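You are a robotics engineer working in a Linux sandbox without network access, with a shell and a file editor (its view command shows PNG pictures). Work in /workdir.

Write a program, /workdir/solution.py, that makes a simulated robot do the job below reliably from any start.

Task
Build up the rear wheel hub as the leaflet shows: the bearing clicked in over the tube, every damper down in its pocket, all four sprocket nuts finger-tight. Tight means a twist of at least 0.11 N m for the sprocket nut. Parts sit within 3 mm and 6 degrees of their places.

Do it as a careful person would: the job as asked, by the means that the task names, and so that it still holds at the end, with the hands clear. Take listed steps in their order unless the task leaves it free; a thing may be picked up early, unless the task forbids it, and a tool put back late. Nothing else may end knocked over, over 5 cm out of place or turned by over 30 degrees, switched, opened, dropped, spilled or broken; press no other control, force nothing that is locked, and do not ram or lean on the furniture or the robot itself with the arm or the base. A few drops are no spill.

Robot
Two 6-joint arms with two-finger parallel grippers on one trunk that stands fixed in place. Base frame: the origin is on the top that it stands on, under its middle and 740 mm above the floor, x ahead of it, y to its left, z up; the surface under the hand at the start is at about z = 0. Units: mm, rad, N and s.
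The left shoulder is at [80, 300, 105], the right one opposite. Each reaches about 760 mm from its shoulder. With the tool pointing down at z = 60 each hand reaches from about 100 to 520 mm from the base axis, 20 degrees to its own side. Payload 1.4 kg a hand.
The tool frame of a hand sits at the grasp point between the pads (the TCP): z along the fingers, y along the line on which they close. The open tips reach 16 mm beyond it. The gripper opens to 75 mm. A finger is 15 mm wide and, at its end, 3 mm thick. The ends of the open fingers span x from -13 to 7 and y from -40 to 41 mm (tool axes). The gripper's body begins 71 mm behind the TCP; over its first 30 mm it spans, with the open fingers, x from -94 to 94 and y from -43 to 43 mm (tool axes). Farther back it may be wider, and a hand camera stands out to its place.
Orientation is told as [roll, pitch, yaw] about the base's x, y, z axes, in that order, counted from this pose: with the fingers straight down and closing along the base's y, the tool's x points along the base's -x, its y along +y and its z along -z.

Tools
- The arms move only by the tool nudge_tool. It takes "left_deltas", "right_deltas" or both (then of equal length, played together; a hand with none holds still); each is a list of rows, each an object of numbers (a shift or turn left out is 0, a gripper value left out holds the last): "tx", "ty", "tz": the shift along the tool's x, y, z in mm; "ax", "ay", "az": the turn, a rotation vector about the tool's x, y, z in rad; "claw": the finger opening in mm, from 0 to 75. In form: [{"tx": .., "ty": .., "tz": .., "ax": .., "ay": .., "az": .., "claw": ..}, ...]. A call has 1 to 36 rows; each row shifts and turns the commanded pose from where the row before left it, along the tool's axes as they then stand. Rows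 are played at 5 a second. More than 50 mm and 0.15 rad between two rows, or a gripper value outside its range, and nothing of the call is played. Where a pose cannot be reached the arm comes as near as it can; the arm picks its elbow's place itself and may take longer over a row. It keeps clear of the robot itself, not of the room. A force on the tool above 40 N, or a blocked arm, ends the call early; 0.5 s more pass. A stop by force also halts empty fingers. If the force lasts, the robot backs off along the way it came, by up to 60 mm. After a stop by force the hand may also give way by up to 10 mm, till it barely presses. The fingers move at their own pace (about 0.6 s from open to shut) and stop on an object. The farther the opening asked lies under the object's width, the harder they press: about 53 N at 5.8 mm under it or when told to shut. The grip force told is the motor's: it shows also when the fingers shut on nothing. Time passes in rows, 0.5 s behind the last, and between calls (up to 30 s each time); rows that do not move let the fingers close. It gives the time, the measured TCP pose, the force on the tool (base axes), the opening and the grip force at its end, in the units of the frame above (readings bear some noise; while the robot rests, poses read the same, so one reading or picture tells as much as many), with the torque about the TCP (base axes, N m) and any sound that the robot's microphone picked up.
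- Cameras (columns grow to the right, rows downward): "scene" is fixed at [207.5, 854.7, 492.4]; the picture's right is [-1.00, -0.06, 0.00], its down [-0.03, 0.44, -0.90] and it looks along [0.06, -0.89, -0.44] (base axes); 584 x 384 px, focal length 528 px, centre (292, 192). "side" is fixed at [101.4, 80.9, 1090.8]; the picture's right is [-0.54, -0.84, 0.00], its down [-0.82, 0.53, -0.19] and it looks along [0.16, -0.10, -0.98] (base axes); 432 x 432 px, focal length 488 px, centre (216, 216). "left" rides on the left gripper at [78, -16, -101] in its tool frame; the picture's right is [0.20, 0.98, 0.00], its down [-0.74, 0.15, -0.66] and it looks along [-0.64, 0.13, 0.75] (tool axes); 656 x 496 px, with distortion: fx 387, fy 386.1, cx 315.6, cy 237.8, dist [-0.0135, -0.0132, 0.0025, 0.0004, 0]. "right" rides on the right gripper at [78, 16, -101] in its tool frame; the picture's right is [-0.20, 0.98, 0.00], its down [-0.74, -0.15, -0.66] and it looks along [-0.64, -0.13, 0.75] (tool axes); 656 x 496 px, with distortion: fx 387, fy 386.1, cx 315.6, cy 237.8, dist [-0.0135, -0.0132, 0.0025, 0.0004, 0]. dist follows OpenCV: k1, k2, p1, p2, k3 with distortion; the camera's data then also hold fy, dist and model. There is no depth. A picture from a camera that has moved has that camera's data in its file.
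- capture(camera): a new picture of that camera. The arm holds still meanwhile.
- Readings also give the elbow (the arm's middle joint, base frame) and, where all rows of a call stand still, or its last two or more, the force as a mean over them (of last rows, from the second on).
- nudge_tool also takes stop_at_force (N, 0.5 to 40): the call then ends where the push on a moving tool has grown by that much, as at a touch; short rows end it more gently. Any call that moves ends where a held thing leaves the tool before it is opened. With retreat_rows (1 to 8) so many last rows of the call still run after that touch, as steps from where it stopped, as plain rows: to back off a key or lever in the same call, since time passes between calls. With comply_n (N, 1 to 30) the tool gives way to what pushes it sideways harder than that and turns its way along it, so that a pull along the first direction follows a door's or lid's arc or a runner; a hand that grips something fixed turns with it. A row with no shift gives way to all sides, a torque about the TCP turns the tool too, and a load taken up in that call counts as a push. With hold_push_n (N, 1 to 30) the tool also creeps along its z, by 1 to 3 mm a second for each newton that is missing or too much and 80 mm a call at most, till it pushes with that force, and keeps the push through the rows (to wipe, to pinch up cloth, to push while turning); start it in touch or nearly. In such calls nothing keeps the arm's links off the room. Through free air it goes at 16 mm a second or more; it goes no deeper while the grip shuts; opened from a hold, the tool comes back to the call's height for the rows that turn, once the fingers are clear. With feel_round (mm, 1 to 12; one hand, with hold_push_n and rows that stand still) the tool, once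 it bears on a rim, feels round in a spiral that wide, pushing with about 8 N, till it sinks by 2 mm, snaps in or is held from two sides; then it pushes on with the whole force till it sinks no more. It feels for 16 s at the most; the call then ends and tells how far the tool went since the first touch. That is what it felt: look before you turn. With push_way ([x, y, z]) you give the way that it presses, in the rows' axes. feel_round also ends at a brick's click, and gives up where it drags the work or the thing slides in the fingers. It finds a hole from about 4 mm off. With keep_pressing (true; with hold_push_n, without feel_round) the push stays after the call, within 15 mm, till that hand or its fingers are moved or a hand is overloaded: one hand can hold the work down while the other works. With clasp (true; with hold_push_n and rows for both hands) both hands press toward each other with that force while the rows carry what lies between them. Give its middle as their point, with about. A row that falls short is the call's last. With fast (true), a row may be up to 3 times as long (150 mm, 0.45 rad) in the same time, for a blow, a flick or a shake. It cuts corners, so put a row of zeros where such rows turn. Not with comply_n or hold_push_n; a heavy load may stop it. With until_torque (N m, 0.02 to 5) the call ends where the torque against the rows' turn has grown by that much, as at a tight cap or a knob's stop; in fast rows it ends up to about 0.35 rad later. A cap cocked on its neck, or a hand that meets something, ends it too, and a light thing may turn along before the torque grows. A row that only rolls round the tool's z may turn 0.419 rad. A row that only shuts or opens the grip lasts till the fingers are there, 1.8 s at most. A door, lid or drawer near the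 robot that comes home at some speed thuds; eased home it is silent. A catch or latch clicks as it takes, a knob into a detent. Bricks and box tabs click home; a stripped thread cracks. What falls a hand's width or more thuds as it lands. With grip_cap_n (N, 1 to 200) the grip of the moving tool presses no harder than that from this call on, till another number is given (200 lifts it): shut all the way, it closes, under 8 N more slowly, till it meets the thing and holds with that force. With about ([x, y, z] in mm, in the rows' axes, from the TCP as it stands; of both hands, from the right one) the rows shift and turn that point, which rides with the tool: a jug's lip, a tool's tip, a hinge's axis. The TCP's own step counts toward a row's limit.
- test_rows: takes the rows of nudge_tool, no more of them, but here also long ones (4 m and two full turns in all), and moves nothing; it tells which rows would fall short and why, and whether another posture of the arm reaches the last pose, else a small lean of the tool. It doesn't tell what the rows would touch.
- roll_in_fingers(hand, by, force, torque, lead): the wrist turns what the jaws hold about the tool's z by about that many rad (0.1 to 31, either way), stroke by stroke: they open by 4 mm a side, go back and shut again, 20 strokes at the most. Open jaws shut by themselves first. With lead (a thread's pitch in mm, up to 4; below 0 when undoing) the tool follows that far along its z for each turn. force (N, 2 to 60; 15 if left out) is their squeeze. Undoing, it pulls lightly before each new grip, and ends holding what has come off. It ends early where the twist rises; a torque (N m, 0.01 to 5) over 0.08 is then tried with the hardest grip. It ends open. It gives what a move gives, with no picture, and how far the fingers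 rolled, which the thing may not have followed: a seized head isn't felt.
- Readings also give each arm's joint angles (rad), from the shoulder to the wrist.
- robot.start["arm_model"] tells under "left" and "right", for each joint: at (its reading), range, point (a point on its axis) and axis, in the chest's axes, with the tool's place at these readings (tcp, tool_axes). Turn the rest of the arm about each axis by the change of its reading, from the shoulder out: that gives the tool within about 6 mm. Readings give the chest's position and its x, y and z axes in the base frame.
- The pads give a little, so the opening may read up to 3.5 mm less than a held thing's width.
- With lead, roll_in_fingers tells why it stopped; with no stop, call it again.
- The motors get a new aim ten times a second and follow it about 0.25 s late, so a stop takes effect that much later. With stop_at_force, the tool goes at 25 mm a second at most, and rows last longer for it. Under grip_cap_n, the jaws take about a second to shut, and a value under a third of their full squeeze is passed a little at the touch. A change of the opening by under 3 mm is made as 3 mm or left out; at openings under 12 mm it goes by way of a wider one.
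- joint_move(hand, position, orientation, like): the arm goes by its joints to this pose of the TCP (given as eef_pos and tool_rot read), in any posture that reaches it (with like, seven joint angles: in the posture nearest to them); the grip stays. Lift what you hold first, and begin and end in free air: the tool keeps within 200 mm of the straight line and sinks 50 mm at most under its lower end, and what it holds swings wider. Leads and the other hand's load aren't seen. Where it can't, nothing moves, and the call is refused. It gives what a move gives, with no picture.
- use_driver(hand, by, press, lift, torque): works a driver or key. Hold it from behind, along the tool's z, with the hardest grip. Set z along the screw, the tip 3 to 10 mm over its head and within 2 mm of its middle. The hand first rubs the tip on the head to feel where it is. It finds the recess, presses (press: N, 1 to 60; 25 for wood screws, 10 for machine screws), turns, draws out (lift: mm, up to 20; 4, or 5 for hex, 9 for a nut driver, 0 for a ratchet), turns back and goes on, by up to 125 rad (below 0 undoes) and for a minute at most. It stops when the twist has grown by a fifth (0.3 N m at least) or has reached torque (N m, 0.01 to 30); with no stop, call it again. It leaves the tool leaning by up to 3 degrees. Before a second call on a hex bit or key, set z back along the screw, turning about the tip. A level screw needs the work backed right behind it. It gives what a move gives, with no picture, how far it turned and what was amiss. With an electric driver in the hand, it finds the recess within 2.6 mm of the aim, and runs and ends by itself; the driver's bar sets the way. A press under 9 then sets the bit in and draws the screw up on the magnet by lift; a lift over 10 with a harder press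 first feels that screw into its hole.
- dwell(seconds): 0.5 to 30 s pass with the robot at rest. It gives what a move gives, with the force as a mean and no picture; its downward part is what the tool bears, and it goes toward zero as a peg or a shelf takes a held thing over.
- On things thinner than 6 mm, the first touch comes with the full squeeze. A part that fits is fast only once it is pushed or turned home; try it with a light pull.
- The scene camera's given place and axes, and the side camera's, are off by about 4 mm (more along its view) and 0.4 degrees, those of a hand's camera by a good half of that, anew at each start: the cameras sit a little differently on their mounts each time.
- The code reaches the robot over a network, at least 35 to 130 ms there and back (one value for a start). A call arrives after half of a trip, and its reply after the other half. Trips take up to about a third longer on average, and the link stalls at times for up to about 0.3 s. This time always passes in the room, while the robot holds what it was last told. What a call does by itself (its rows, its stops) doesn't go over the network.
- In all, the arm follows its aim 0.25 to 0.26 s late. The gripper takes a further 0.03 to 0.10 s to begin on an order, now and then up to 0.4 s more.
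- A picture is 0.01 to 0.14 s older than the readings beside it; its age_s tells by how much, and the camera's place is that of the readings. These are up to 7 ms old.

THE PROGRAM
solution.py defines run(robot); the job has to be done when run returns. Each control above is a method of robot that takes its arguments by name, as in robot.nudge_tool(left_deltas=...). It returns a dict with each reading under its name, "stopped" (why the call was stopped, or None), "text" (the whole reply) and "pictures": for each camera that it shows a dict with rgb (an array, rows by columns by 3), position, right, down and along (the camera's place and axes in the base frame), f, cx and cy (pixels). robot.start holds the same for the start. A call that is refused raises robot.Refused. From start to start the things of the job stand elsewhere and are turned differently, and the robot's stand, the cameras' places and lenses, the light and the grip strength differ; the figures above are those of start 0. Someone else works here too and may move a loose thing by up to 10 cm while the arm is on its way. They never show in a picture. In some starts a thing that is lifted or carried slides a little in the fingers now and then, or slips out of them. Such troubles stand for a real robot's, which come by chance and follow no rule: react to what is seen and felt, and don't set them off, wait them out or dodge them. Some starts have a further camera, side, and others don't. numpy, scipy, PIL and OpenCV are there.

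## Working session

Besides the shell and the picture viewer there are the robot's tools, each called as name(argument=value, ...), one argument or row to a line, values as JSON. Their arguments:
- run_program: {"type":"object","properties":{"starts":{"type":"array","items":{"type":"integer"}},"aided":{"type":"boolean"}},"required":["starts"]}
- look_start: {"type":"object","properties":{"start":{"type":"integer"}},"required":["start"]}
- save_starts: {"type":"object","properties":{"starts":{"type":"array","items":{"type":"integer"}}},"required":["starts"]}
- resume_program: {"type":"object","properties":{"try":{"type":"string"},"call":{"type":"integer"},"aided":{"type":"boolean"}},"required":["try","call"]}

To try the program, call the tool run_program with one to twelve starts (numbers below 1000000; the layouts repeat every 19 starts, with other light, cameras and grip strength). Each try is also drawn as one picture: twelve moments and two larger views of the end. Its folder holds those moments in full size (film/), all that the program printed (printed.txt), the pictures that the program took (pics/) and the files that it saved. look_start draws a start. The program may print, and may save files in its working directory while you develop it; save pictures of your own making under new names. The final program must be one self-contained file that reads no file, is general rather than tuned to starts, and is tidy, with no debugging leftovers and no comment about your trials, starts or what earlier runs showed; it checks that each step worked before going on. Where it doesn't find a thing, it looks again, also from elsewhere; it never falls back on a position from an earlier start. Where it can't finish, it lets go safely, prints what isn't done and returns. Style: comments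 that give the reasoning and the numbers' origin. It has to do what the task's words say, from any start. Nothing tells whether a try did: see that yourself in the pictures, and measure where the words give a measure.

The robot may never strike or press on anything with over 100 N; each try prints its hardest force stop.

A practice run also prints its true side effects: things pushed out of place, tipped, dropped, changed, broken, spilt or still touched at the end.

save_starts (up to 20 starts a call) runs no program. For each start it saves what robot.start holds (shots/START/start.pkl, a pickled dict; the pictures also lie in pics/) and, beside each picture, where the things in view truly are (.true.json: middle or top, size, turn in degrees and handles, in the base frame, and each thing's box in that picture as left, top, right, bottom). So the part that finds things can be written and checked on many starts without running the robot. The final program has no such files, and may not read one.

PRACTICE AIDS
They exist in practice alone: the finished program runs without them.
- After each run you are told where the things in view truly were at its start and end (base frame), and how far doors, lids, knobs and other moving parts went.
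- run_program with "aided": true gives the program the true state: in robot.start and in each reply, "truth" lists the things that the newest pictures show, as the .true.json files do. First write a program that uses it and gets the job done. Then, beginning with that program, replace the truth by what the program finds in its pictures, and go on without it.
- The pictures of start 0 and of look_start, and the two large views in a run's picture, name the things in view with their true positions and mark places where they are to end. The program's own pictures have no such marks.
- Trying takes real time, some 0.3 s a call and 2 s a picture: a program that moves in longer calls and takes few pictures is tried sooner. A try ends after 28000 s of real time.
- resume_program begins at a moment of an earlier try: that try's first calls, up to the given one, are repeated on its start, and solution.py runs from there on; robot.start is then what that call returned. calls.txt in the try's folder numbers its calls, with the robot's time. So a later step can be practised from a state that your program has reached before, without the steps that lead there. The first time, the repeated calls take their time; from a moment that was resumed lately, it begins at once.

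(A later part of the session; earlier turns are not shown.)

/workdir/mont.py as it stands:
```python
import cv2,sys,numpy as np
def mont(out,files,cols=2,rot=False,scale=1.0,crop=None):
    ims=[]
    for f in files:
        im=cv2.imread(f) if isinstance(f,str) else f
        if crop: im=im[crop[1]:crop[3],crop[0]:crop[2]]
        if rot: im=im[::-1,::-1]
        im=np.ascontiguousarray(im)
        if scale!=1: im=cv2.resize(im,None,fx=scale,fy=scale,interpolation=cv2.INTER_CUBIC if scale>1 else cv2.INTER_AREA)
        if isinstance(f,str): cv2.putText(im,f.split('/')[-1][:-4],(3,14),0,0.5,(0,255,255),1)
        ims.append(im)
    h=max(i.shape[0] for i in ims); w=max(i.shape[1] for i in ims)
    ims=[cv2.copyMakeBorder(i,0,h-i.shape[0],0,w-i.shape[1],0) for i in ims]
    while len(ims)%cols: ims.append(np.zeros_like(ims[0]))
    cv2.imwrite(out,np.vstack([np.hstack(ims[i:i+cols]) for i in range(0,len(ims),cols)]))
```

run_program(
  starts=[120,124,130,119,126,129,132,121,128,125],
)

```text
start 120: the program ran to its end; ended at 964 s after 651 calls; force stops 0; side effects: none; picture: runs/039_start120/film.png
truly, at the start (base frame, mm): long distance tube middle [175.0, -115.0, 22.0], turned 116.0 degrees; black rubber damper middle [426.0, -86.0, 22.0], turned 96.0 degrees; black rubber damper middle [300.0, -101.0, 22.0], turned 162.0 degrees; black rubber damper middle [412.0, -202.0, 22.0], turned -90.0 degrees; black rubber damper middle [415.0, -291.0, 22.0], turned -44.0 degrees; sprocket carrier middle [280.0, 220.0, 33.0], turned -90.0 degrees; gold sprocket middle [392.0, 332.0, 29.0], turned -90.0 degrees; short black axle collar middle [197.0, -256.0, 12.0], turned 27.0 degrees; orange wheel bearing middle [224.0, -163.0,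 18.0], turned -161.0 degrees; sprocket nut middle [499.0, -14.0, 8.0], turned -12.0 degrees; sprocket nut middle [428.0, 172.0, 19.0], turned -175.0 degrees; sprocket nut middle [169.0, 20.0, 7.0], turned -124.0 degrees; sprocket nut middle [504.0, -184.0, 7.0], turned -61.0 degrees; rear wheel hub middle [315.0, 60.0, 49.0], turned -90.0 degrees; hub parts board middle [350.0, 60.0, 13.0], turned -90.0 degrees; hub leaflet middle [627.0, 71.0, 133.0], turned -89.0 degrees
truly, at the end (base frame, mm): long distance tube middle [316.0, 61.0, 48.0], turned 144.0 degrees; black rubber damper middle [276.0, 62.0, 72.0], turned 179.0 degrees; black rubber damper middle [315.0, 22.0, 72.0], turned -91.0 degrees; black rubber damper middle [317.0, 100.0, 72.0], turned 89.0 degrees; black rubber damper middle [355.0, 61.0, 72.0], turned 0.0 degrees; sprocket carrier middle [317.0, 62.0, 89.0], turned -91.0 degrees; gold sprocket middle [317.0, 62.0, 94.0], turned 178.0 degrees; short black axle collar middle [317.0, 62.0, 103.0], turned -7.0 degrees; orange wheel bearing middle [315.0, 61.0, 76.0], turned -89.0 degrees; sprocket nut middle [348.0, 29.0, 103.0], turned -148.0 degrees; sprocket nut middle [349.0, 93.0, 103.0], turned -107.0 degrees; sprocket nut middle [285.0, 95.0, 103.0], turned -21.0 degrees; sprocket nut middle [284.0, 31.0, 103.0], turned 76.0 degrees; rear wheel hub middle [315.0, 61.0, 49.0], turned -91.0 degrees; orange shop t-shirt middle [408.0, 633.0, 44.0], its own corners (two of the hem, then the upper outer ends) [[400.0, 727.0, 3.0], [426.0, 623.0, 2.0], [279.0, 714.0, 12.0], [467.0, 702.0, 1.0]], the middle of its top edge [376.0, 523.0, 5.0], 12% lying open; hub parts board middle [350.0, 60.0, 13.0], turned -90.0 degrees

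start 124: the program ran to its end; ended at 1102 s after 738 calls; force stops 0; side effects: none; picture: runs/039_start124/film.png
truly, at the start (base frame, mm): long distance tube middle [183.0, 35.0, 22.0], turned 89.0 degrees; black rubber damper middle [495.0, 107.0, 17.0], turned -4.0 degrees; black rubber damper middle [310.0, -54.0, 22.0], turned 114.0 degrees; black rubber damper middle [283.0, -222.0, 19.0], turned 177.0 degrees; black rubber damper middle [404.0, -232.0, 10.0], turned 65.0 degrees; sprocket carrier middle [280.0, 320.0, 33.0], turned -90.0 degrees; gold sprocket middle [392.0, 432.0, 29.0], turned -90.0 degrees; short black axle collar middle [257.0, -139.0, 24.0], turned 69.0 degrees; orange wheel bearing middle [198.0, -41.0, 12.0], turned 1.0 degrees; sprocket nut middle [506.0, 208.0, 8.0], turned -3.0 degrees; sprocket nut middle [378.0, 27.0, 19.0], turned -14.0 degrees; sprocket nut middle [140.0, 76.0, 7.0], turned -170.0 degrees; sprocket nut middle [204.0, -209.0, 8.0], turned 75.0 degrees; rear wheel hub middle [315.0, 160.0, 49.0], turned -90.0 degrees; hub parts board middle [350.0, 160.0, 13.0], turned -90.0 degrees; hub leaflet middle [623.0, 179.0, 133.0], turned -90.0 degrees
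truly, at the end (base frame, mm): long distance tube middle [315.0, 159.0, 48.0], turned 106.0 degrees; black rubber damper middle [316.0, 199.0, 72.0], turned 89.0 degrees; black rubber damper middle [354.0, 158.0, 72.0], turned -1.0 degrees; black rubber damper middle [316.0, 120.0, 72.0], turned -90.0 degrees; sprocket carrier middle [316.0, 158.0, 89.0], turned -91.0 degrees; gold sprocket middle [317.0, 158.0, 94.0], turned 179.0 degrees; short black axle collar middle [316.0, 158.0, 103.0], turned -111.0 degrees; orange wheel bearing middle [315.0, 159.0, 76.0], turned -16.0 degrees; sprocket nut middle [347.0, 126.0, 103.0], turned -51.0 degrees; sprocket nut middle [284.0, 127.0, 103.0], turned -178.0 degrees; sprocket nut middle [349.0, 189.0, 103.0], turned -34.0 degrees; sprocket nut middle [285.0, 191.0, 103.0], turned 10.0 degrees; rear wheel hub middle [315.0, 159.0, 49.0], turned -90.0 degrees; hub parts board middle [350.0, 160.0, 13.0], turned -90.0 degrees

start 130: the program ran to its end; ended at 955 s after 619 calls; force stops 0; side effects: none; picture: runs/039_start130/film.png
truly, at the start (base frame, mm): long distance tube middle [127.0, -103.0, 9.0], turned 91.0 degrees; black rubber damper middle [392.0, -5.0, 22.0], turned 134.0 degrees; black rubber damper middle [259.0, -246.0, 22.0], turned 175.0 degrees; black rubber damper middle [249.0, -426.0, 16.0], turned -114.0 degrees; black rubber damper middle [439.0, -432.0, 10.0], turned 109.0 degrees; sprocket carrier middle [230.0, 120.0, 33.0], turned -90.0 degrees; gold sprocket middle [342.0, 232.0, 29.0], turned -90.0 degrees; short black axle collar middle [227.0, -318.0, 24.0], turned 169.0 degrees; orange wheel bearing middle [89.0, -64.0, 6.0], turned 94.0 degrees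; sprocket nut middle [384.0, 84.0, 19.0], turned -7.0 degrees; sprocket nut middle [384.0, -117.0, 19.0], turned -101.0 degrees; sprocket nut middle [120.0, 7.0, 7.0], turned 161.0 degrees; sprocket nut middle [454.0, -285.0, 7.0], turned -91.0 degrees; orange shop t-shirt middle [358.0, 533.0, 44.0], its own corners (two of the hem, then the upper outer ends) [[350.0, 627.0, 3.0], [376.0, 523.0, 2.0], [229.0, 614.0, 12.0], [417.0, 602.0, 1.0]], the middle of its top edge [326.0, 423.0, 5.0], 12% lying open; rear wheel hub middle [265.0, -40.0, 49.0], turned -90.0 degrees; hub parts board middle [300.0, -40.0, 13.0], turned -90.0 degrees
truly, at the end (base frame, mm): long distance tube middle [267.0, -40.0, 48.0], turned 29.0 degrees; black rubber damper middle [268.0, -2.0, 72.0], turned 90.0 degrees; black rubber damper middle [227.0, -40.0, 72.0], turned 180.0 degrees; black rubber damper middle [306.0, -41.0, 72.0], turned -1.0 degrees; black rubber damper middle [266.0, -80.0, 72.0], turned -91.0 degrees; sprocket carrier middle [267.0, -40.0, 89.0], turned -92.0 degrees; gold sprocket middle [267.0, -40.0, 94.0], turned -91.0 degrees; short black axle collar middle [266.0, -40.0, 103.0], turned -102.0 degrees; orange wheel bearing middle [267.0, -41.0, 76.0], turned 124.0 degrees; sprocket nut middle [300.0, -9.0, 103.0], turned -1.0 degrees; sprocket nut middle [298.0, -73.0, 103.0], turned 73.0 degrees; sprocket nut middle [234.0, -71.0, 103.0], turned -149.0 degrees; sprocket nut middle [236.0, -8.0, 103.0], turned 95.0 degrees; orange shop t-shirt middle [358.0, 533.0, 44.0], its own corners (two of the hem, then the upper outer ends) [[350.0, 627.0, 3.0], [376.0, 523.0, 2.0], [229.0, 614.0, 12.0], [417.0, 602.0, 1.0]], the middle of its top edge [326.0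, 423.0, 5.0], 12% lying open; rear wheel hub middle [267.0, -41.0, 49.0], turned -90.0 degrees; hub parts board middle [300.0, -40.0, 13.0], turned -90.0 degrees

start 119: the program ran to its end; ended at 2387 s after 1395 calls; force stops 1, the hardest at 40 N; side effects: none; picture: runs/039_start119/film.png
truly, at the start (base frame, mm): long distance tube middle [178.0, -86.0, 22.0], turned -45.0 degrees; black rubber damper middle [463.0, 129.0, 22.0], turned -34.0 degrees; black rubber damper middle [495.0, -188.0, 17.0], turned -6.0 degrees; black rubber damper middle [283.0, -247.0, 22.0], turned 160.0 degrees; black rubber damper middle [375.0, -375.0, 17.0], turned 112.0 degrees; sprocket carrier middle [280.0, 170.0, 33.0], turned -90.0 degrees; gold sprocket middle [392.0, 282.0, 29.0], turned -90.0 degrees; short black axle collar middle [152.0, -260.0, 12.0], turned -69.0 degrees; orange wheel bearing middle [119.0, -36.0, 6.0], turned -120.0 degrees; sprocket nut middle [293.0, -93.0, 19.0], turned 42.0 degrees; sprocket nut middle [460.0, 50.0, 19.0], turned -12.0 degrees; sprocket nut middle [153.0, 16.0, 7.0], turned -100.0 degrees; sprocket nut middle [484.0, -334.0, 19.0], turned -142.0 degrees; orange shop t-shirt middle [408.0, 583.0, 44.0], its own corners (two of the hem, then the upper outer ends) [[400.0, 677.0, 3.0], [426.0, 573.0, 2.0], [279.0, 664.0, 12.0], [467.0, 652.0, 1.0]], the middle of its top edge [376.0, 473.0, 5.0], 12% lying open; rear wheel hub middle [315.0, 10.0, 49.0], turned -90.0 degrees; hub parts board middle [350.0, 10.0, 13.0], turned -90.0 degrees
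truly, at the end (base frame, mm): long distance tube middle [310.0, 10.0, 48.0], turned -51.0 degrees; black rubber damper middle [312.0, 49.0, 72.0], turned 85.0 degrees; black rubber damper middle [348.0, 7.0, 72.0], turned -5.0 degrees; black rubber damper middle [306.0, -29.0, 72.0], turned -96.0 degrees; black rubber damper middle [270.0, 12.0, 72.0], turned 175.0 degrees; sprocket carrier middle [218.0, -1.0, 58.0], turned 127.0 degrees; gold sprocket middle [214.0, -2.0, 62.0], turned 128.0 degrees; short black axle collar middle [152.0, -260.0, 12.0], turned -69.0 degrees; orange wheel bearing middle [309.0, 10.0, 76.0], turned 46.0 degrees; sprocket nut middle [293.0, -93.0, 19.0], turned 42.0 degrees; sprocket nut middle [155.0, -58.0, 7.0], turned 89.0 degrees; sprocket nut middle [201.0, 42.0, 67.0], turned -121.0 degrees; sprocket nut middle [496.0, -334.0, 8.0], turned -79.0 degrees; orange shop t-shirt middle [408.0, 583.0, 44.0], its own corners (two of the hem, then the upper outer ends) [[400.0, 677.0, 3.0], [426.0, 573.0, 2.0], [279.0, 664.0, 12.0], [467.0, 652.0, 1.0]], the middle of its top edge [376.0, 473.0, 5.0], 12% lying open; rear wheel hub middle [309.0, 10.0, 49.0], turned -95.0 degrees; hub parts board middle [350.0, 10.0, 13.0], turned -90.0 degrees
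stopped: the nut won't get into its place. Not done: nut, nut, nut, collar.

start 126: the program ran to its end; ended at 949 s after 618 calls; force stops 0; side effects: none; picture: runs/039_start126/film.png
truly, at the start (base frame, mm): long distance tube middle [152.0, -115.0, 22.0], turned -136.0 degrees; black rubber damper middle [317.0, -168.0, 22.0], turned -14.0 degrees; black rubber damper middle [460.0, 46.0, 22.0], turned -80.0 degrees; black rubber damper middle [469.0, -240.0, 22.0], turned 174.0 degrees; black rubber damper middle [383.0, -287.0, 22.0], turned 79.0 degrees; sprocket carrier middle [280.0, 220.0, 33.0], turned -90.0 degrees; gold sprocket middle [392.0, 332.0, 29.0], turned -90.0 degrees; short black axle collar middle [244.0, -273.0, 24.0], turned 79.0 degrees; orange wheel bearing middle [199.0, -140.0, 12.0], turned -90.0 degrees; sprocket nut middle [462.0, 148.0, 19.0], turned 62.0 degrees; sprocket nut middle [198.0, 30.0, 7.0], turned -113.0 degrees; sprocket nut middle [499.0, -330.0, 7.0], turned 105.0 degrees; rear wheel hub middle [315.0, 60.0, 49.0], turned -90.0 degrees; hub parts board middle [350.0, 60.0, 13.0], turned -90.0 degrees; hub leaflet middle [620.0, 44.0, 133.0], turned -91.0 degrees; orange shop t-shirt middle [408.0, 633.0, 44.0], its own corners (two of the hem, then the upper outer ends) [[400.0, 727.0, 3.0], [426.0, 623.0, 2.0], [279.0, 714.0, 12.0], [467.0, 702.0, 1.0]], the middle of its top edge [376.0, 523.0, 5.0], 12% lying open
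truly, at the end (base frame, mm): long distance tube middle [316.0, 60.0, 48.0], turned -105.0 degrees; black rubber damper middle [276.0, 61.0, 72.0], turned 179.0 degrees; black rubber damper middle [354.0, 59.0, 72.0], turned 0.0 degrees; black rubber damper middle [317.0, 99.0, 72.0], turned 89.0 degrees; sprocket carrier middle [316.0, 61.0, 89.0], turned 179.0 degrees; gold sprocket middle [316.0, 61.0, 94.0], turned 179.0 degrees; short black axle collar middle [316.0, 61.0, 103.0], turned 170.0 degrees; orange wheel bearing middle [315.0, 60.0, 76.0], turned -90.0 degrees; sprocket nut middle [349.0, 92.0, 103.0], turned -149.0 degrees; sprocket nut middle [285.0, 93.0, 103.0], turned 43.0 degrees; sprocket nut middle [348.0, 28.0, 103.0], turned 12.0 degrees; sprocket nut middle [284.0, 30.0, 103.0], turned -134.0 degrees; rear wheel hub middle [315.0, 60.0, 49.0], turned -90.0 degrees; orange shop t-shirt middle [408.0, 633.0, 44.0], its own corners (two of the hem, then the upper outer ends) [[400.0, 727.0, 3.0], [426.0, 623.0, 2.0], [279.0, 714.0, 12.0], [467.0, 702.0, 1.0]], the middle of its top edge [376.0, 523.0, 5.0], 12% lying open; hub parts board middle [350.0, 60.0, 13.0], turned -90.0 degrees

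start 129: the program ran to its end; ended at 872 s after 574 calls; force stops 0; side effects: none; picture: runs/039_start129/film.png
truly, at the start (base frame, mm): long distance tube middle [218.0, -106.0, 34.0], turned 20.0 degrees; black rubber damper middle [434.0, -2.0, 22.0], turned -149.0 degrees; black rubber damper middle [412.0, -236.0, 22.0], turned 90.0 degrees; black rubber damper middle [505.0, -356.0, 16.0], turned -32.0 degrees; black rubber damper middle [274.0, -430.0, 17.0], turned 149.0 degrees; sprocket carrier middle [280.0, 120.0, 33.0], turned -90.0 degrees; gold sprocket middle [392.0, 232.0, 29.0], turned -90.0 degrees; short black axle collar middle [184.0, -348.0, 12.0], turned 111.0 degrees; orange wheel bearing middle [137.0, -48.0, 6.0], turned 50.0 degrees; sprocket nut middle [471.0, -110.0, 19.0], turned 117.0 degrees; sprocket nut middle [309.0, -221.0, 19.0], turned 93.0 degrees; sprocket nut middle [236.0, -194.0, 19.0], turned 23.0 degrees; sprocket nut middle [292.0, -355.0, 19.0], turned -68.0 degrees; orange shop t-shirt middle [408.0, 533.0, 44.0], its own corners (two of the hem, then the upper outer ends) [[400.0, 627.0, 3.0], [426.0, 523.0, 2.0], [279.0, 614.0, 12.0], [467.0, 602.0, 1.0]], the middle of its top edge [376.0, 423.0, 5.0], 12% lying open; rear wheel hub middle [315.0, -40.0, 49.0], turned -90.0 degrees; hub parts board middle [350.0, -40.0, 13.0], turned -90.0 degrees
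truly, at the end (base frame, mm): long distance tube middle [316.0, -41.0, 48.0], turned 22.0 degrees; black rubber damper middle [355.0, -41.0, 72.0], turned -2.0 degrees; black rubber damper middle [277.0, -39.0, 72.0], turned 179.0 degrees; black rubber damper middle [317.0, -1.0, 72.0], turned 89.0 degrees; black rubber damper middle [316.0, -80.0, 72.0], turned -91.0 degrees; sprocket carrier middle [316.0, -40.0, 89.0], turned 178.0 degrees; gold sprocket middle [317.0, -40.0, 94.0], turned -92.0 degrees; short black axle collar middle [316.0, -40.0, 103.0], turned 124.0 degrees; orange wheel bearing middle [316.0, -40.0, 76.0], turned 5.0 degrees; sprocket nut middle [349.0, -9.0, 103.0], turned 163.0 degrees; sprocket nut middle [286.0, -7.0, 103.0], turned -158.0 degrees; sprocket nut middle [347.0, -73.0, 103.0], turned -179.0 degrees; sprocket nut middle [284.0, -71.0, 103.0], turned 79.0 degrees; orange shop t-shirt middle [408.0, 533.0, 44.0], its own corners (two of the hem, then the upper outer ends) [[400.0, 627.0, 3.0], [426.0, 523.0, 2.0], [279.0, 614.0, 12.0], [467.0, 602.0, 1.0]], the middle of its top edge [376.0, 423.0, 5.0], 12% lying open; rear wheel hub middle [316.0, -40.0, 49.0], turned -90.0 degrees; hub parts board middle [350.0, -40.0, 13.0], turned -90.0 degrees

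start 132: the program ran to its end; ended at 1078 s after 694 calls; force stops 0; side effects: none; picture: runs/039_start132/film.png
truly, at the start (base frame, mm): long distance tube middle [179.0, 89.0, 22.0], turned -57.0 degrees; black rubber damper middle [498.0, 6.0, 19.0], turned -19.0 degrees; black rubber damper middle [373.0, -153.0, 22.0], turned -163.0 degrees; black rubber damper middle [270.0, -319.0, 18.0], turned 113.0 degrees; black rubber damper middle [475.0, -202.0, 22.0], turned -57.0 degrees; sprocket carrier middle [280.0, 220.0, 33.0], turned -90.0 degrees; gold sprocket middle [392.0, 332.0, 29.0], turned -90.0 degrees; short black axle collar middle [186.0, -231.0, 11.0], turned 90.0 degrees; orange wheel bearing middle [143.0, -27.0, 6.0], turned 71.0 degrees; sprocket nut middle [460.0, -94.0, 19.0], turned -4.0 degrees; sprocket nut middle [381.0, -82.0, 19.0], turned -72.0 degrees; sprocket nut middle [231.0, -146.0, 19.0], turned -27.0 degrees; sprocket nut middle [442.0, -332.0, 7.0], turned 88.0 degrees; rear wheel hub middle [315.0, 60.0, 49.0], turned -90.0 degrees; hub parts board middle [350.0, 60.0, 13.0], turned -90.0 degrees; hub leaflet middle [625.0, 60.0, 133.0], turned -90.0 degrees
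truly, at the end (base frame, mm): long distance tube middle [315.0, 60.0, 48.0], turned -28.0 degrees; black rubber damper middle [317.0, 100.0, 72.0], turned 90.0 degrees; black rubber damper middle [317.0, 21.0, 72.0], turned -90.0 degrees; black rubber damper middle [277.0, 61.0, 72.0], turned 179.0 degrees; black rubber damper middle [355.0, 60.0, 72.0], turned 0.0 degrees; sprocket carrier middle [317.0, 61.0, 89.0], turned 179.0 degrees; gold sprocket middle [317.0, 61.0, 94.0], turned 179.0 degrees; short black axle collar middle [317.0, 61.0, 103.0], turned 165.0 degrees; orange wheel bearing middle [316.0, 60.0, 76.0], turned 130.0 degrees; sprocket nut middle [348.0, 28.0, 103.0], turned 24.0 degrees; sprocket nut middle [349.0, 92.0, 103.0], turned -48.0 degrees; sprocket nut middle [286.0, 93.0, 103.0], turned 90.0 degrees; sprocket nut middle [284.0, 29.0, 103.0], turned -146.0 degrees; rear wheel hub middle [316.0, 60.0, 49.0], turned -90.0 degrees; orange shop t-shirt middle [408.0, 633.0, 44.0], its own corners (two of the hem, then the upper outer ends) [[400.0, 727.0, 3.0], [426.0, 623.0, 2.0], [279.0, 714.0, 12.0], [467.0, 702.0, 1.0]], the middle of its top edge [376.0, 523.0, 5.0], 12% lying open; hub parts board middle [350.0, 60.0, 13.0], turned -90.0 degrees

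start 121: the program ran to its end; ended at 1091 s after 702 calls; force stops 1, the hardest at 59 N; side effects: none; picture: runs/039_start121/film.png
truly, at the start (base frame, mm): long distance tube middle [185.0, -161.0, 9.0], turned 90.0 degrees; black rubber damper middle [461.0, 5.0, 22.0], turned -55.0 degrees; black rubber damper middle [299.0, -205.0, 22.0], turned 12.0 degrees; black rubber damper middle [480.0, -290.0, 22.0], turned 121.0 degrees; black rubber damper middle [308.0, -335.0, 22.0], turned 169.0 degrees; sprocket carrier middle [280.0, 170.0, 33.0], turned -90.0 degrees; gold sprocket middle [392.0, 282.0, 29.0], turned -90.0 degrees; short black axle collar middle [204.0, -261.0, 12.0], turned 142.0 degrees; orange wheel bearing middle [198.0, -20.0, 12.0], turned 81.0 degrees; sprocket nut middle [305.0, -137.0, 19.0], turned 170.0 degrees; sprocket nut middle [422.0, -69.0, 19.0], turned -31.0 degrees; sprocket nut middle [103.0, -39.0, 7.0], turned 161.0 degrees; sprocket nut middle [350.0, -256.0, 19.0], turned -70.0 degrees; orange shop t-shirt middle [408.0, 583.0, 44.0], its own corners (two of the hem, then the upper outer ends) [[400.0, 677.0, 3.0], [426.0, 573.0, 2.0], [279.0, 664.0, 12.0], [467.0, 652.0, 1.0]], the middle of its top edge [376.0, 473.0, 5.0], 12% lying open; rear wheel hub middle [315.0, 10.0, 49.0], turned -90.0 degrees; hub parts board middle [350.0, 10.0, 13.0], turned -90.0 degrees
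truly, at the end (base frame, mm): long distance tube middle [319.0, 12.0, 48.0], turned 134.0 degrees; black rubber damper middle [358.0, 13.0, 72.0], turned -1.0 degrees; black rubber damper middle [319.0, -27.0, 72.0], turned -91.0 degrees; black rubber damper middle [320.0, 51.0, 72.0], turned 90.0 degrees; black rubber damper middle [279.0, 13.0, 72.0], turned 180.0 degrees; sprocket carrier middle [320.0, 13.0, 89.0], turned 179.0 degrees; gold sprocket middle [320.0, 13.0, 94.0], turned -91.0 degrees; short black axle collar middle [320.0, 13.0, 103.0], turned -24.0 degrees; orange wheel bearing middle [319.0, 12.0, 76.0], turned 125.0 degrees; sprocket nut middle [287.0, -18.0, 103.0], turned -39.0 degrees; sprocket nut middle [352.0, 44.0, 103.0], turned -32.0 degrees; sprocket nut middle [288.0, 45.0, 103.0], turned -69.0 degrees; sprocket nut middle [351.0, -19.0, 103.0], turned 67.0 degrees; orange shop t-shirt middle [408.0, 583.0, 44.0], its own corners (two of the hem, then the upper outer ends) [[400.0, 677.0, 3.0], [426.0, 573.0, 2.0], [279.0, 664.0, 12.0], [467.0, 652.0, 1.0]], the middle of its top edge [376.0, 473.0, 5.0], 12% lying open; rear wheel hub middle [319.0, 12.0, 49.0], turned -90.0 degrees; hub parts board middle [350.0, 10.0, 13.0], turned -90.0 degrees

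start 128: the program ran to its end; ended at 798 s after 549 calls; force stops 0; side effects: none; picture: runs/039_start128/film.png
truly, at the start (base frame, mm): long distance tube middle [182.0, -61.0, 22.0], turned 26.0 degrees; black rubber damper middle [388.0, -122.0, 22.0], turned 38.0 degrees; black rubber damper middle [460.0, 1.0, 22.0], turned -118.0 degrees; black rubber damper middle [291.0, -301.0, 22.0], turned -171.0 degrees; black rubber damper middle [449.0, -274.0, 22.0], turned 114.0 degrees; sprocket carrier middle [280.0, 220.0, 33.0], turned -90.0 degrees; gold sprocket middle [392.0, 332.0, 29.0], turned -90.0 degrees; short black axle collar middle [224.0, -215.0, 24.0], turned -21.0 degrees; orange wheel bearing middle [201.0, -163.0, 13.0], turned -42.0 degrees; sprocket nut middle [477.0, 121.0, 19.0], turned -34.0 degrees; sprocket nut middle [473.0, -128.0, 19.0], turned -76.0 degrees; sprocket nut middle [255.0, -60.0, 19.0], turned 9.0 degrees; sprocket nut middle [337.0, -307.0, 19.0], turned -85.0 degrees; rear wheel hub middle [315.0, 60.0, 49.0], turned -90.0 degrees; hub parts board middle [350.0, 60.0, 13.0], turned -90.0 degrees; hub leaflet middle [616.0, 62.0, 133.0], turned -89.0 degrees
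truly, at the end (base frame, mm): long distance tube middle [320.0, 62.0, 48.0], turned 43.0 degrees; black rubber damper middle [359.0, 64.0, 72.0], turned 5.0 degrees; black rubber damper middle [318.0, 101.0, 72.0], turned 95.0 degrees; black rubber damper middle [323.0, 22.0, 72.0], turned -86.0 degrees; black rubber damper middle [281.0, 59.0, 72.0], turned -176.0 degrees; sprocket carrier middle [320.0, 62.0, 89.0], turned -87.0 degrees; gold sprocket middle [321.0, 62.0, 94.0], turned -87.0 degrees; short black axle collar middle [224.0, -215.0, 24.0], turned -21.0 degrees; orange wheel bearing middle [320.0, 62.0, 76.0], turned -111.0 degrees; sprocket nut middle [477.0, 121.0, 19.0], turned -34.0 degrees; sprocket nut middle [354.0, 31.0, 110.0], turned 48.0 degrees; sprocket nut middle [287.0, 92.0, 103.0], turned 114.0 degrees; sprocket nut middle [290.0, 28.0, 103.0], turned 91.0 degrees; rear wheel hub middle [320.0, 62.0, 49.0], turned -85.0 degrees; hub parts board middle [350.0, 60.0, 13.0], turned -90.0 degrees; hub leaflet middle [616.0, 62.0, 133.0], turned -89.0 degrees
                                                                  ^^^^^^^^^^^^^^^^^^^^^^^^^^^^^^
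RuntimeError: watchdog

start 125: the program ran to its end; ended at 1707 s after 1056 calls; force stops 0; side effects: none; picture: runs/039_start125/film.png
truly, at the start (base frame, mm): long distance tube middle [150.0, -120.0, 22.0], turned -130.0 degrees; black rubber damper middle [448.0, 32.0, 22.0], turned -72.0 degrees; black rubber damper middle [463.0, -119.0, 22.0], turned -129.0 degrees; black rubber damper middle [499.0, -248.0, 17.0], turned 25.0 degrees; black rubber damper middle [389.0, -303.0, 22.0], turned 14.0 degrees; sprocket carrier middle [280.0, 220.0, 33.0], turned -90.0 degrees; gold sprocket middle [392.0, 332.0, 29.0], turned -90.0 degrees; short black axle collar middle [233.0, -279.0, 24.0], turned -116.0 degrees; orange wheel bearing middle [101.0, 24.0, 6.0], turned -102.0 degrees; sprocket nut middle [479.0, -58.0, 19.0], turned 86.0 degrees; sprocket nut middle [330.0, -37.0, 19.0], turned 176.0 degrees; sprocket nut middle [123.0, -73.0, 7.0], turned 179.0 degrees; sprocket nut middle [289.0, -269.0, 19.0], turned -4.0 degrees; rear wheel hub middle [315.0, 60.0, 49.0], turned -90.0 degrees; hub parts board middle [350.0, 60.0, 13.0], turned -90.0 degrees; hub leaflet middle [625.0, 60.0, 133.0], turned -90.0 degrees
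truly, at the end (base frame, mm): long distance tube middle [316.0, 60.0, 48.0], turned -121.0 degrees; black rubber damper middle [355.0, 61.0, 72.0], turned 0.0 degrees; black rubber damper middle [277.0, 61.0, 72.0], turned 179.0 degrees; black rubber damper middle [317.0, 99.0, 72.0], turned 90.0 degrees; black rubber damper middle [317.0, 21.0, 72.0], turned -90.0 degrees; sprocket carrier middle [317.0, 61.0, 89.0], turned -91.0 degrees; gold sprocket middle [318.0, 61.0, 94.0], turned -91.0 degrees; short black axle collar middle [317.0, 61.0, 103.0], turned -28.0 degrees; orange wheel bearing middle [316.0, 60.0, 76.0], turned 88.0 degrees; sprocket nut middle [348.0, 29.0, 103.0], turned 148.0 degrees; sprocket nut middle [349.0, 92.0, 103.0], turned -53.0 degrees; sprocket nut middle [286.0, 94.0, 103.0], turned -67.0 degrees; sprocket nut middle [285.0, 30.0, 103.0], turned 153.0 degrees; rear wheel hub middle [316.0, 60.0, 49.0], turned -90.0 degrees; orange shop t-shirt middle [408.0, 633.0, 44.0], its own corners (two of the hem, then the upper outer ends) [[400.0, 727.0, 3.0], [426.0, 623.0, 2.0], [279.0, 714.0, 12.0], [467.0, 702.0, 1.0]], the middle of its top edge [376.0, 523.0, 5.0], 12% lying open; hub parts board middle [350.0, 60.0, 13.0], turned -90.0 degrees
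```

```bash
cd /workdir; for s in 120 124 130 119 126 129 132 121 128 125; do echo "== $s"; grep -a "TROUBLE\|    >" runs/039_start$s/log.txt | grep -av "torque grew\|test_rows\|snap" | cut -c1-170 | uniq -c -f2 | head -30; done
```

```text
== 120
      1 [486 2001s] TROUBLE the nut isn't where it was
== 124
      3 [86 397s] TROUBLE the bearing has tipped in the fingers
      1 [153 549s] TROUBLE the damper wasn't between the fingers
      1 [498 1794s]     > nudge_tool right hand out of reach, approached as far as the arm can: row 1 (row 1: the arm would meet the robot's body; short by 5.0 mm and 0.0 rad)
      1 [498 1794s] TROUBLE the right hand can't get there
      1 [604 2283s] TROUBLE the nut lies otherwise than it seemed
      1 [710 2774s] TROUBLE the collar has tipped in the fingers
== 130
      1 [97 479s]     > nudge_tool stopped in row 5 (right hand): the held thing left the tool; the commanded pose is now the measured one
      1 [97 479s] TROUBLE stopped in row 5 (right hand): the held thing left the tool; the commanded pose is now the measured one
== 119
      1 [74 395s] TROUBLE the bearing isn't where it was
      1 [428 1181s]     > nudge_tool stopped in row 8 (left hand): the held thing left the tool; the commanded pose is now the measured one
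      1 [428 1181s] TROUBLE stopped in row 8 (left hand): the held thing left the tool; the commanded pose is now the measured one
      1 [574 1935s] TROUBLE the wheel isn't where it was
      1 [655 2213s] TROUBLE the nut lies otherwise than it seemed
      3 [673 2241s] TROUBLE the wheel isn't where it was
      1 [905 2954s]     > nudge_tool stopped in row 20 (right hand): the force on the tool passed its limit at 40 N (the readings are from after the stop); the commanded pose is 
      1 [905 2954s] TROUBLE stopped in row 20 (right hand): the force on the tool passed its limit at 40 N (the readings are from after the stop); the commanded pose is now the m
      6 [921 2990s] TROUBLE the wheel isn't where it was
== 126
      1 [517 2193s] TROUBLE the fingers didn't close on the nut as they should
== 129
== 132
      3 [200 662s] TROUBLE the damper lies otherwise than it seemed
      2 [227 746s] TROUBLE the left hand has no clear way
      1 [535 2240s] TROUBLE there is no room to turn the nut
== 121
      1 [39 266s] TROUBLE the right hand has no clear way
      1 [47 289s]     > nudge_tool stopped in row 3 (right hand): the force on the tool passed its limit at 59 N (the readings are from after the stop) (hand on the robot's body)
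      1 [47 289s] TROUBLE stopped in row 3 (right hand): the force on the tool passed its limit at 59 N (the readings are from after the stop) (hand on the robot's body); the com
      1 [48 295s] TROUBLE the right hand has no clear way
      1 [395 1476s] TROUBLE the nut isn't where it was
      1 [554 2457s] TROUBLE the wheel isn't where it was
      1 [587 2535s] TROUBLE the nut lies otherwise than it seemed
== 128
      1 [111 507s] TROUBLE the bearing doesn't go in
      1 [325 965s]     > nudge_tool stopped in row 6 (left hand): the held thing left the tool; the commanded pose is now the measured one
      1 [325 965s] TROUBLE stopped in row 6 (left hand): the held thing left the tool; the commanded pose is now the measured one
      1 [428 1512s] TROUBLE the fingers didn't close on the nut as they should
      1 [524 1988s] TROUBLE the wheel isn't where it was
      1 [525 1992s]     > nudge_tool right hand out of reach, approached as far as the arm can: row 1 (row 1: the arm can't take that pose from this posture; short by 0.0 mm and 
      1 [525 1992s] TROUBLE the right hand can't get there
      1 [537 2012s]     > nudge_tool right hand out of reach, approached as far as the arm can: row 1 (row 1: joint 4 at its end (1 is at the shoulder); short by 7.0 mm and 0.052
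      1 [537 2012s] TROUBLE the right hand can't get there
      1 [538 2013s]     > nudge_tool right hand out of reach, approached as far as the arm can: row 2 (row 2: joint 4 at its end (1 is at the shoulder); short by 8.0 mm and 0.0 r
      1 [538 2013s] TROUBLE the right hand can't get there
      1 [539 2014s]     > nudge_tool right hand out of reach, approached as far as the arm can: row 2 (row 2: joint 4 at its end (1 is at the shoulder); short by 8.0 mm and 0.0 r
      1 [539 2014s] TROUBLE the right hand can't get there
      1 [540 2015s]     > nudge_tool right hand out of reach, approached as far as the arm can: row 2 (row 2: joint 4 at its end (1 is at the shoulder); short by 8.0 mm and 0.0 r
      1 [540 2015s] TROUBLE the right hand can't get there
      1 [541 2015s]     > nudge_tool right hand out of reach, approached as far as the arm can: row 1 (row 1: joint 4 at its end (1 is at the shoulder); short by 4.0 mm and 0.0 r
      1 [541 2015s] TROUBLE the right hand can't get there
      1 [542 2016s]     > nudge_tool right hand out of reach, approached as far as the arm can: row 1 (row 1: joint 4 at its end (1 is at the shoulder); short by 4.0 mm and 0.0 r
      1 [542 2016s] TROUBLE the right hand can't get there
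      1 [543 2017s]     > nudge_tool right hand out of reach, approached as far as the arm can: row 2 (row 2: joint 4 at its end (1 is at the shoulder); short by 8.0 mm and 0.0 r
      1 [543 2017s] TROUBLE the right hand can't get there
      1 [544 2017s]     > nudge_tool right hand out of reach, approached as far as the arm can: row 1 (row 1: joint 4 at its end (1 is at the shoulder); short by 4.0 mm and 0.0 r
      1 [544 2017s] TROUBLE the right hand can't get there
      1 [545 2018s]     > nudge_tool right hand out of reach, approached as far as the arm can: row 2 (row 2: joint 4 at its end (1 is at the shoulder); short by 8.0 mm and 0.0 r
      1 [545 2018s] TROUBLE the right hand can't get there
      1 [546 2019s]     > nudge_tool right hand out of reach, approached as far as the arm can: row 2 (row 2: joint 4 at its end (1 is at the shoulder); short by 9.0 mm and 0.0 r
      1 [546 2019s] TROUBLE the right hand can't get there
      1 [547 2020s]     > nudge_tool right hand out of reach, approached as far as the arm can: row 2 (row 2: joint 4 at its end (1 is at the shoulder); short by 8.0 mm and 0.0 r
      1 [547 2020s] TROUBLE the right hand can't get there
      1 [548 2021s]     > nudge_tool right hand out of reach, approached as far as the arm can: row 2 (row 2: joint 4 at its end (1 is at the shoulder); short by 8.0 mm and 0.0 r
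== 125
      1 [207 673s] TROUBLE the damper lies otherwise than it seemed
      1 [287 834s]     > nudge_tool stopped in row 6 (left hand): the held thing left the tool; the commanded pose is now the measured one
      1 [287 834s] TROUBLE stopped in row 6 (left hand): the held thing left the tool; the commanded pose is now the measured one
      1 [316 913s] TROUBLE the left hand has no clear way
      2 [325 927s] TROUBLE the fingers didn't close on the nut as they should
      1 [352 966s]     > nudge_tool stopped in row 5 (left hand): the held thing left the tool; the commanded pose is now the measured one
      1 [352 966s] TROUBLE stopped in row 5 (left hand): the held thing left the tool; the commanded pose is now the measured one
     10 [502 1942s] TROUBLE the nut isn't where it was
```

```bash
cd /workdir && cat lg.sh; W=170 ./lg.sh 039_start128 490 530 "at \[\|test_rows"; cat cr.py ov.py | head -40
```

```text
#!/bin/bash
# lg.sh RUN from to [exclude-regex]: log lines by call number
awk -v a=$2 -v b=$3 '{n=substr($1,2)+0} n>=a && n<=b' /workdir/runs/$1/log.txt | grep -v "nudge_tool stops so far: [0-9]*, the hardest at [0-9]* N$" | grep -v "${4:-XXXX}" | sed 's/  */ /g' | cut -c1-${W:-190}
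[491 1873s] checkpoint left3
[491 1873s] PLAN nut [ 464. -141. 18.] 0 right lean -8 cost 5.53 True [ 32. -32. 48.]
[496 1880s] board 0.96 32 [ 1.27 -0.47 0. ]
[496 1880s] see nut (70, 0.75, True, array([-0.13, 0.04, -3.13, 0.04, 1.43, -0.05]), 'z', 12.006402879516713)
[503 1888s] took nut 13.9 [-0.03 -0.17 -0.13 -0.29 -0.94 -0.8 ]
[505 1892s] held nut 0.59 45 0.68 [-0.09 -0.62 0.96 -1.28 -0.17 0.03] 13.9
[505 1892s] onward True 4.47 [ 32. -32. 48.] 0
[508 1900s] held nut 0.74 45 0.68 [ 0.01 0.26 -0.59 0.1 -0.01 0.02] 13.9
[508 1900s] base wheel 0.75 96 [-0.03 0. 0.41 -0.47 -0.69 0.12]
[510 1903s] held nut 0.76 51 0.72 [0.13 0.48 0.21 0.03 0.05 0.09] 13.9
[510 1904s] base wheel 0.74 43 [0. 0.07 0.04 0.94 0.74 0.58]
[510 1904s] trim [-1.32 4.37 1.93]
[512 1911s] held nut 0.76 54 0.74 [ 0.04 -0.14 0.16 -0.11 -0.03 0.07] 13.9
[512 1911s] base wheel 0.8 74 [-0.31 0.28 0.05 -0.39 -0.85 -1. ]
[512 1911s] by ray -0.16
[512 1911s] stands [ 0.9 -0.7 0.32 4.26 4.17 -0. ] lag 6.89 [1.5, 2.1, 11.8]
[514 1925s] held nut 0.82 63 0.8 [ 0.24 0.24 -0.29 0.05 -0.02 0.04] 13.9
[514 1925s] base wheel 0.76 52 [-0.11 0.32 -0.22 -0.67 -1.56 0.22]
[514 1925s] stands [ 0.17 -0.42 0.91 -0.36 -0.31 -4.4 ] lag 3.72 [3.3, 5.5, 7.8]
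[516 1945s] base wheel 0.69 111 [-0.68 0.05 -0.84 -0.95 0.06 0.05]
[516 1945s] turned [-0.05 -0.06 -5.91] lag 3.74
[518 1954s] base wheel 0.62 111 [-0.8 -0.13 -0.4 -0.51 -0.37 4.29]
[518 1954s] pulled [-0.57 -0.46 -4.68] lag -1.82
[521 1963s] base wheel 0.69 112 [-0.11 -0.07 -0.25 -0.39 -0.09 0.61]
[521 1963s] nut depth 5.52 guess 4.03 0.78 0.77 22.8 0.06
[523 1986s] stroke 141 93 True 14.2 0.06
[524 1988s] base wheel 0.16 27 [-0. -0.03 -0.14 2.72 -0.43 -0.53]
[524 1988s] base wheel 0.46 76 [-0.07 0.02 1.05 4.37 0.68 1.39]
[524 1988s] TROUBLE the wheel isn't where it was
[525 1992s] > nudge_tool right hand out of reach, approached as far as the arm can: row 1 (row 1: the arm can't take that pose from this posture; short by 0.0 mm and 0.07
[525 1992s] TROUBLE the right hand can't get there
# cr.py RUN half call...: crops around the fingertips (raw | overlay picture of the run)
from ds import *
import sys
quiet(); r=Run(sys.argv[1]); half=float(sys.argv[2]); ims=[]
for n in map(int,sys.argv[3:]):
    v=r.view(n).behind([]); p=apply(v.tool,[0,0,14.]); f=f'/workdir/runs/{r.name}/o{n:04d}.jpg'
    if os.path.exists(f):
        o=cv2.imread(f)[::-1,::-1]; px=(v.pixels(p)+.5)*2-.5; size=340; sc=size/(2*half*v.scale(p))/2
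        im=cv2.warpAffine(np.ascontiguousarray(o),np.array([[sc,0,size/2-sc*px[0]],[0,sc,size/2-sc*px[1]]]),(size,size),flags=cv2.INTER_CUBIC)[::-1,::-1]
        im=np.ascontiguousarray((255*(im/255)**.75).astype(np.uint8)); cv2.putText(im,str(n),(2,14),0,.5,(0,255,255),1,cv2.LINE_AA); ims.append(im)
    else: ims.append(crop(v,[],p,half,340,str(n)))
sheet(ims,4)
import sys,glob
from mont import mont
d=sys.argv[1]; d=glob.glob(f'/workdir/runs/{d}*')[0]; fs=[f'{d}/o{int(n):04d}.jpg' for n in sys.argv[2:]]
mont('/workdir/v/a.png',fs,cols=2 if len(fs)<5 else 3,crop=(330,150,1030,780),scale=1.0 if len(fs)<5 else 0.75)
```

```bash
cd /workdir && W=170 ./lg.sh 039_start119 415 590 "at \[\|test_rows\|base wheel" | head -120
```

```text
[415 1155s] base hub 0.83 12 [-0.01 -0.01 0.01 -0.42 -0.91 -0.2 ]
[415 1155s] seated carrier 0.83 421 0.8 high 0.2 tilt 0.38 [-0.04 0.75]
[415 1155s] checkpoint left6
[415 1155s] PLAN sprocket [389. 278. 29.] 0 left lean -8 cost 2.74 True [ 0. 0. 44.]
[418 1160s] see sprocket 0.92 134.44 [-0.08 0.03 -0.15 0.04 -1. -0.21]
[424 1169s] took sprocket 48.3 [ 0.04 -0.04 0.19 0.08 0.08 -0.04]
[426 1176s] wide 0.29 16 0.42 -> 0.92 255 0.8
[426 1176s] held sprocket 0.92 255 0.8 [ 0.72 3.56 -0.33 -0.11 0.25 3.15] 47.6
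[426 1176s] onward True 1.49 [ 0. 0. 44.] 0
[428 1181s] > nudge_tool stopped in row 8 (left hand): the held thing left the tool; the commanded pose is now the measured one
[428 1181s] TROUBLE stopped in row 8 (left hand): the held thing left the tool; the commanded pose is now the measured one
[433 1195s] fallen sprocket [323. 40. 86.] 23 30 0.48 0.3
[436 1209s] seek ['sprocket'] left [313. 210. 242.] [('sprocket', array([366., 163., 18.]), 0)]
[436 1209s] PLAN sprocket [366. 163. 18.] 0 left lean -4 cost 2.88 True [ 0. 0. 44.]
[439 1219s] see sprocket 0.92 143.06 [ 0.56 0.1 -0.01 -1.32 1.67 -2.17]
[446 1238s] took sprocket 48.3 [-0.23 0. -0.43 -1.28 -1.27 0.37]
[448 1245s] wide 0.31 15 0.42 -> 0.91 270 0.82
[448 1245s] held sprocket 0.91 270 0.82 [-0.37 5.99 -0.03 1.33 0.31 4.62] 47.4
[448 1245s] onward True 1.23 [ 0. 0. 44.] 0
[451 1254s] held sprocket 0.83 263 0.8 [0.07 0.04 0.02 0.08 0.01 0.05] 47.3
[451 1254s] base carrier 0.9 43 [-0.03 -0.02 -0.1 0.83 1.45 0.42]
[453 1259s] held sprocket 0.91 299 0.86 [-0.02 0.1 0. 0.05 0.02 -0.04] 47.3
[453 1259s] base carrier 0.84 34 [-0.01 0. -0. 0.68 0.29 0.23]
[453 1259s] trim [ 1.43 -0.47 0.66]
[455 1264s] held sprocket 0.92 288 0.89 [-0.14 0.02 -0.08 -0.06 0.01 0.16] 47.3
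[455 1264s] base carrier 0.72 66 [-0.08 -0.1 0.3 -1.25 0.85 1.44]
[455 1264s] stands [ 0.46 0.18 0. 0.49 -1.03 -8.57] lag -1.01 [-0.1, -1.1, 0.1]
[457 1270s] held sprocket 0.89 181 0.82 [ 0.07 -0.25 0.09 0.02 0.01 -0.04] 47.3
[457 1270s] base carrier 0.82 76 [-0.08 -0.09 0.27 -1.33 0.62 1.23]
[457 1270s] stands [ 0.27 0.04 -0.04 0.81 -0.69 -18.16] lag 0.16 [3.2, -3.5, 1.4]
[461 1277s] base carrier 0.82 84 [-0.09 -0.08 0.13 -1.62 -0.1 1.07]
[461 1277s] seated sprocket 0.88 202 0.83 high -0.04 tilt 0.23 [ 0.24 -0.36]
[461 1277s] checkpoint left5
[461 1278s] PLAN nut [147. 13. 7.] 0 left lean 0 cost 2.57 True [-32. -32. 48.]
[464 1285s] see nut (80, 0.81, True, array([-0.25, 0.2 , 4.57, 2.11, -0.76, -0.47]), 'z', -0.04233001034003689)
[469 1291s] took nut 15.3 [ 0.17 0.22 -0.24 0.58 -0.1 -0.98]
[471 1297s] held nut 0.67 77 0.74 [ 0.22 -1.42 0.37 -0.51 0.34 -0.29] 15.3
[471 1297s] onward True 8.29 [-32. -32. 48.] 0
[474 1304s] held nut 0.68 85 0.78 [-0.28 0.84 -0.71 0.26 0.08 -0.14] 15.3
[476 1308s] held nut 0.63 83 0.77 [-0.35 0.11 -0.34 0.04 0.03 -0.14] 15.3
[476 1308s] trim [-0.72 1.98 -0.28]
[478 1315s] held nut 0.68 99 0.83 [ 0.07 0.14 0.11 0.11 0.05 -0.14] 15.3
[478 1315s] stands [-0.38 -0.56 -0.37 0.23 -0.63 -6.18] lag 1.75 [2.9, -5.3, 10.1]
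[480 1331s] turned [-0.92 -0.49 -6.4 ] lag 4.05
[482 1338s] pulled [-0.97 -0.39 -6.24] lag -4.65
[485 1348s] nut depth 5.17 guess 6.16 0.67 0.83 23.3 0.02
[487 1364s] stroke 240 3 True 13.9 0.0
[488 1366s] nut depth 5.76 guess 6.01 0.59 0.76 13.9 0.0
[490 1387s] stroke 243 0 True 13.9 0.04
[491 1389s] nut depth 7.16 guess 6.6 0.78 0.84 13.9 0.04
[493 1412s] stroke 240 0 True 15.8 0.04
[494 1414s] nut depth 7.86 guess 8.0 0.77 0.82 15.8 0.04
[496 1436s] stroke 240 0 True 13.8 0.05
[497 1439s] nut depth 8.42 guess 8.69 0.78 0.85 13.8 0.05
[499 1458s] stroke 240 0 True 13.9 -0.03
[500 1460s] nut depth 9.47 guess 9.25 0.64 0.76 13.9 -0.03
[502 1480s] stroke 240 0 True 16.0 0.03
[503 1481s] nut depth 10.11 guess 10.3 0.71 0.84 16.0 0.03
[505 1513s] stroke 240 0 True 12.8 0.03
[506 1515s] nut depth 11.2 guess 10.94 0.76 0.86 12.8 0.03
[508 1554s] stroke 240 0 True 12.8 0.09
[509 1557s] nut depth 11.58 guess 12.03 0.79 0.87 12.8 0.09
[511 1626s] stroke 240 0 False 15.3 -0.02
[512 1628s] nut depth 12.49 guess 12.41 0.76 0.84 15.3 -0.02
[514 1662s] > nudge_tool stopped in row 14 (left hand): the torque grew by the amount asked; the commanded pose is now the measured one
[517 1671s] tighten 0.25 free 0.07 along 0.61 13.1
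[519 1678s] tighten 0.3 free 0.07 along 0.82 13.1
[520 1680s] nut depth 12.52 guess 11.2 0.7 0.84 13.1 0.3
[523 1685s] checkpoint left4
[523 1685s] PLAN nut [ 477. -340. 18.] 0 right lean 0 cost 2.87 True [ 32. -32. 48.]
[528 1694s] board 0.93 37 [ 2.56 -4.03 -0. ]
[528 1695s] see nut (77, 0.86, True, array([ 0.11, -0.18, -2.5 , -0.07, 1.1 , 0.19]), 'z', 11.878963899749387)
[535 1711s] took nut 15.6 [ 0.17 0.27 0.18 -1.82 1.06 -0.79]
[537 1714s] held nut 0.59 66 0.7 [-0.63 -1.1 3.4 1.24 -0.55 -0.39] 15.6
[537 1714s] onward True 6.84 [ 32. -32. 48.] 0
[540 1722s] held nut 0.55 64 0.69 [ 0.2 -0.49 -0.29 -0.13 0.01 -0.14] 15.6
[542 1725s] held nut 0.61 71 0.72 [-0.04 -0.02 -0.57 0.06 0.02 -0.02] 15.6
[542 1725s] trim [ 5.79 -0.09 1.28]
[544 1731s] held nut 0.6 85 0.78 [-0.24 0.12 0.26 0.13 0.01 -0.07] 15.6
[544 1731s] stands [ 0.67 0.09 -0.35 1.64 0.5 -3.34] lag 5.14 [0.3, 1.7, 10.1]
[546 1747s] turned [ 0.37 -6.94 -2.13] lag 4.16
[548 1754s] pulled [ 3.64 -1.8 4.01] lag -0.0
[550 1764s] held nut 0.6 87 0.77 [-0.26 0.24 0.63 0.14 0.06 0.09] 15.6
[550 1764s] by ray -0.2
[550 1764s] stands [ 0.75 -0.97 -1. 3.79 -1.34 -0. ] lag 7.4 [-2.9, 0.2, 19.7]
[552 1774s] held nut 0.61 82 0.75 [-0.33 0.85 0.26 0.25 0.06 0.05] 15.6
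[552 1774s] by ray -0.17
[552 1774s] stands [ 0.34 -1.83 -1.27 2.42 -0.92 0. ] lag 7.56 [-1.4, 0.3, 16.2]
[554 1786s] held nut 0.65 88 0.79 [-0.02 0.28 0.52 -0.06 0.08 -0.01] 15.6
[554 1786s] stands [-0.33 -1.22 -1.89 0.66 -0.17 -4.41] lag 4.53 [0.6, 2.4, 9.2]
[556 1800s] turned [-1.42 -0.19 -3.71] lag 3.65
[558 1807s] pulled [-2.3 -0.83 -1.44] lag -1.5
[560 1830s] held nut 0.56 83 0.74 [-0.22 -0.09 3.58 -0.01 0.16 0.21] 15.3
[560 1830s] by ray -0.37
[560 1830s] stands [-0.17 -1.03 -5.79 3.3 -1.72 0. ] lag 7.68 [-2.7, 0.7, 18.1]
[562 1844s] held nut 0.62 82 0.73 [-0.44 0.68 2.13 0.25 0.02 0.23] 15.3
[562 1844s] by ray -0.32
[562 1844s] stands [-1.15 -2.66 -7.81 3.65 -1.8 0. ] lag 7.54 [-2.1, 1.3, 17.2]
[564 1858s] held nut 0.66 83 0.73 [0.04 0.14 0.04 0.01 0.05 0.19] 15.3
[564 1858s] by ray -0.15
[564 1858s] stands [-1.41 -3.15 -7.98 3.76 -1.9 0. ] lag 7.9 [-0.3, 0.8, 12.7]
[566 1874s] held nut 0.64 83 0.73 [-0.1 -0.39 0.82 -0.04 -0.06 0.13] 15.3
[566 1874s] by ray -0.24
[566 1874s] stands [-1.31 -3.54 -8.92 3.77 -1.87 0. ] lag 7.4 [1.0, 0.0, 16.1]
[568 1889s] held nut 0.61 81 0.72 [-0.14 -0.51 0.09 -0.14 0.06 0.18] 15.3
[568 1889s] by ray -0.08
[568 1889s] stands [-1.76 -3.21 -9.08 3.62 -1.89 -0. ] lag 7.76 [0.3, 1.3, 13.6]
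[570 1906s] held nut 0.65 81 0.72 [-0.25 0.31 -0.24 0.16 0.07 0.23] 15.3
[570 1906s] by ray -0.25
[570 1906s] stands [-1.98 -4.07 -8.79 3.82 -2.07 0. ] lag 7.75 [2.7, 0.3, 13.7]
[572 1922s] held nut 0.65 75 0.7 [-0.29 -0.16 0.1 0.02 0.08 0.14] 15.3
[572 1922s] by ray -0.3
[572 1922s] stands [-2.63 -4.46 -7.76 3.76 -2.09 0. ] lag 7.67 [2.8, -0.3, 14.2]
[574 1935s] held nut 0.66 74 0.7 [-0.39 0.63 -0.74 0.08 0.18 0.09] 15.3
[574 1935s] TROUBLE the wheel isn't where it was
[581 1973s] seek ['wheel'] left [294. 39. 290.] []
[584 1978s] seek ['wheel'] left [213. -78. 286.] []
[587 1988s] seek ['wheel'] left [336. 135. 256.] []
[590 1994s] seek ['wheel'] left [255. 102. 268.] []
```

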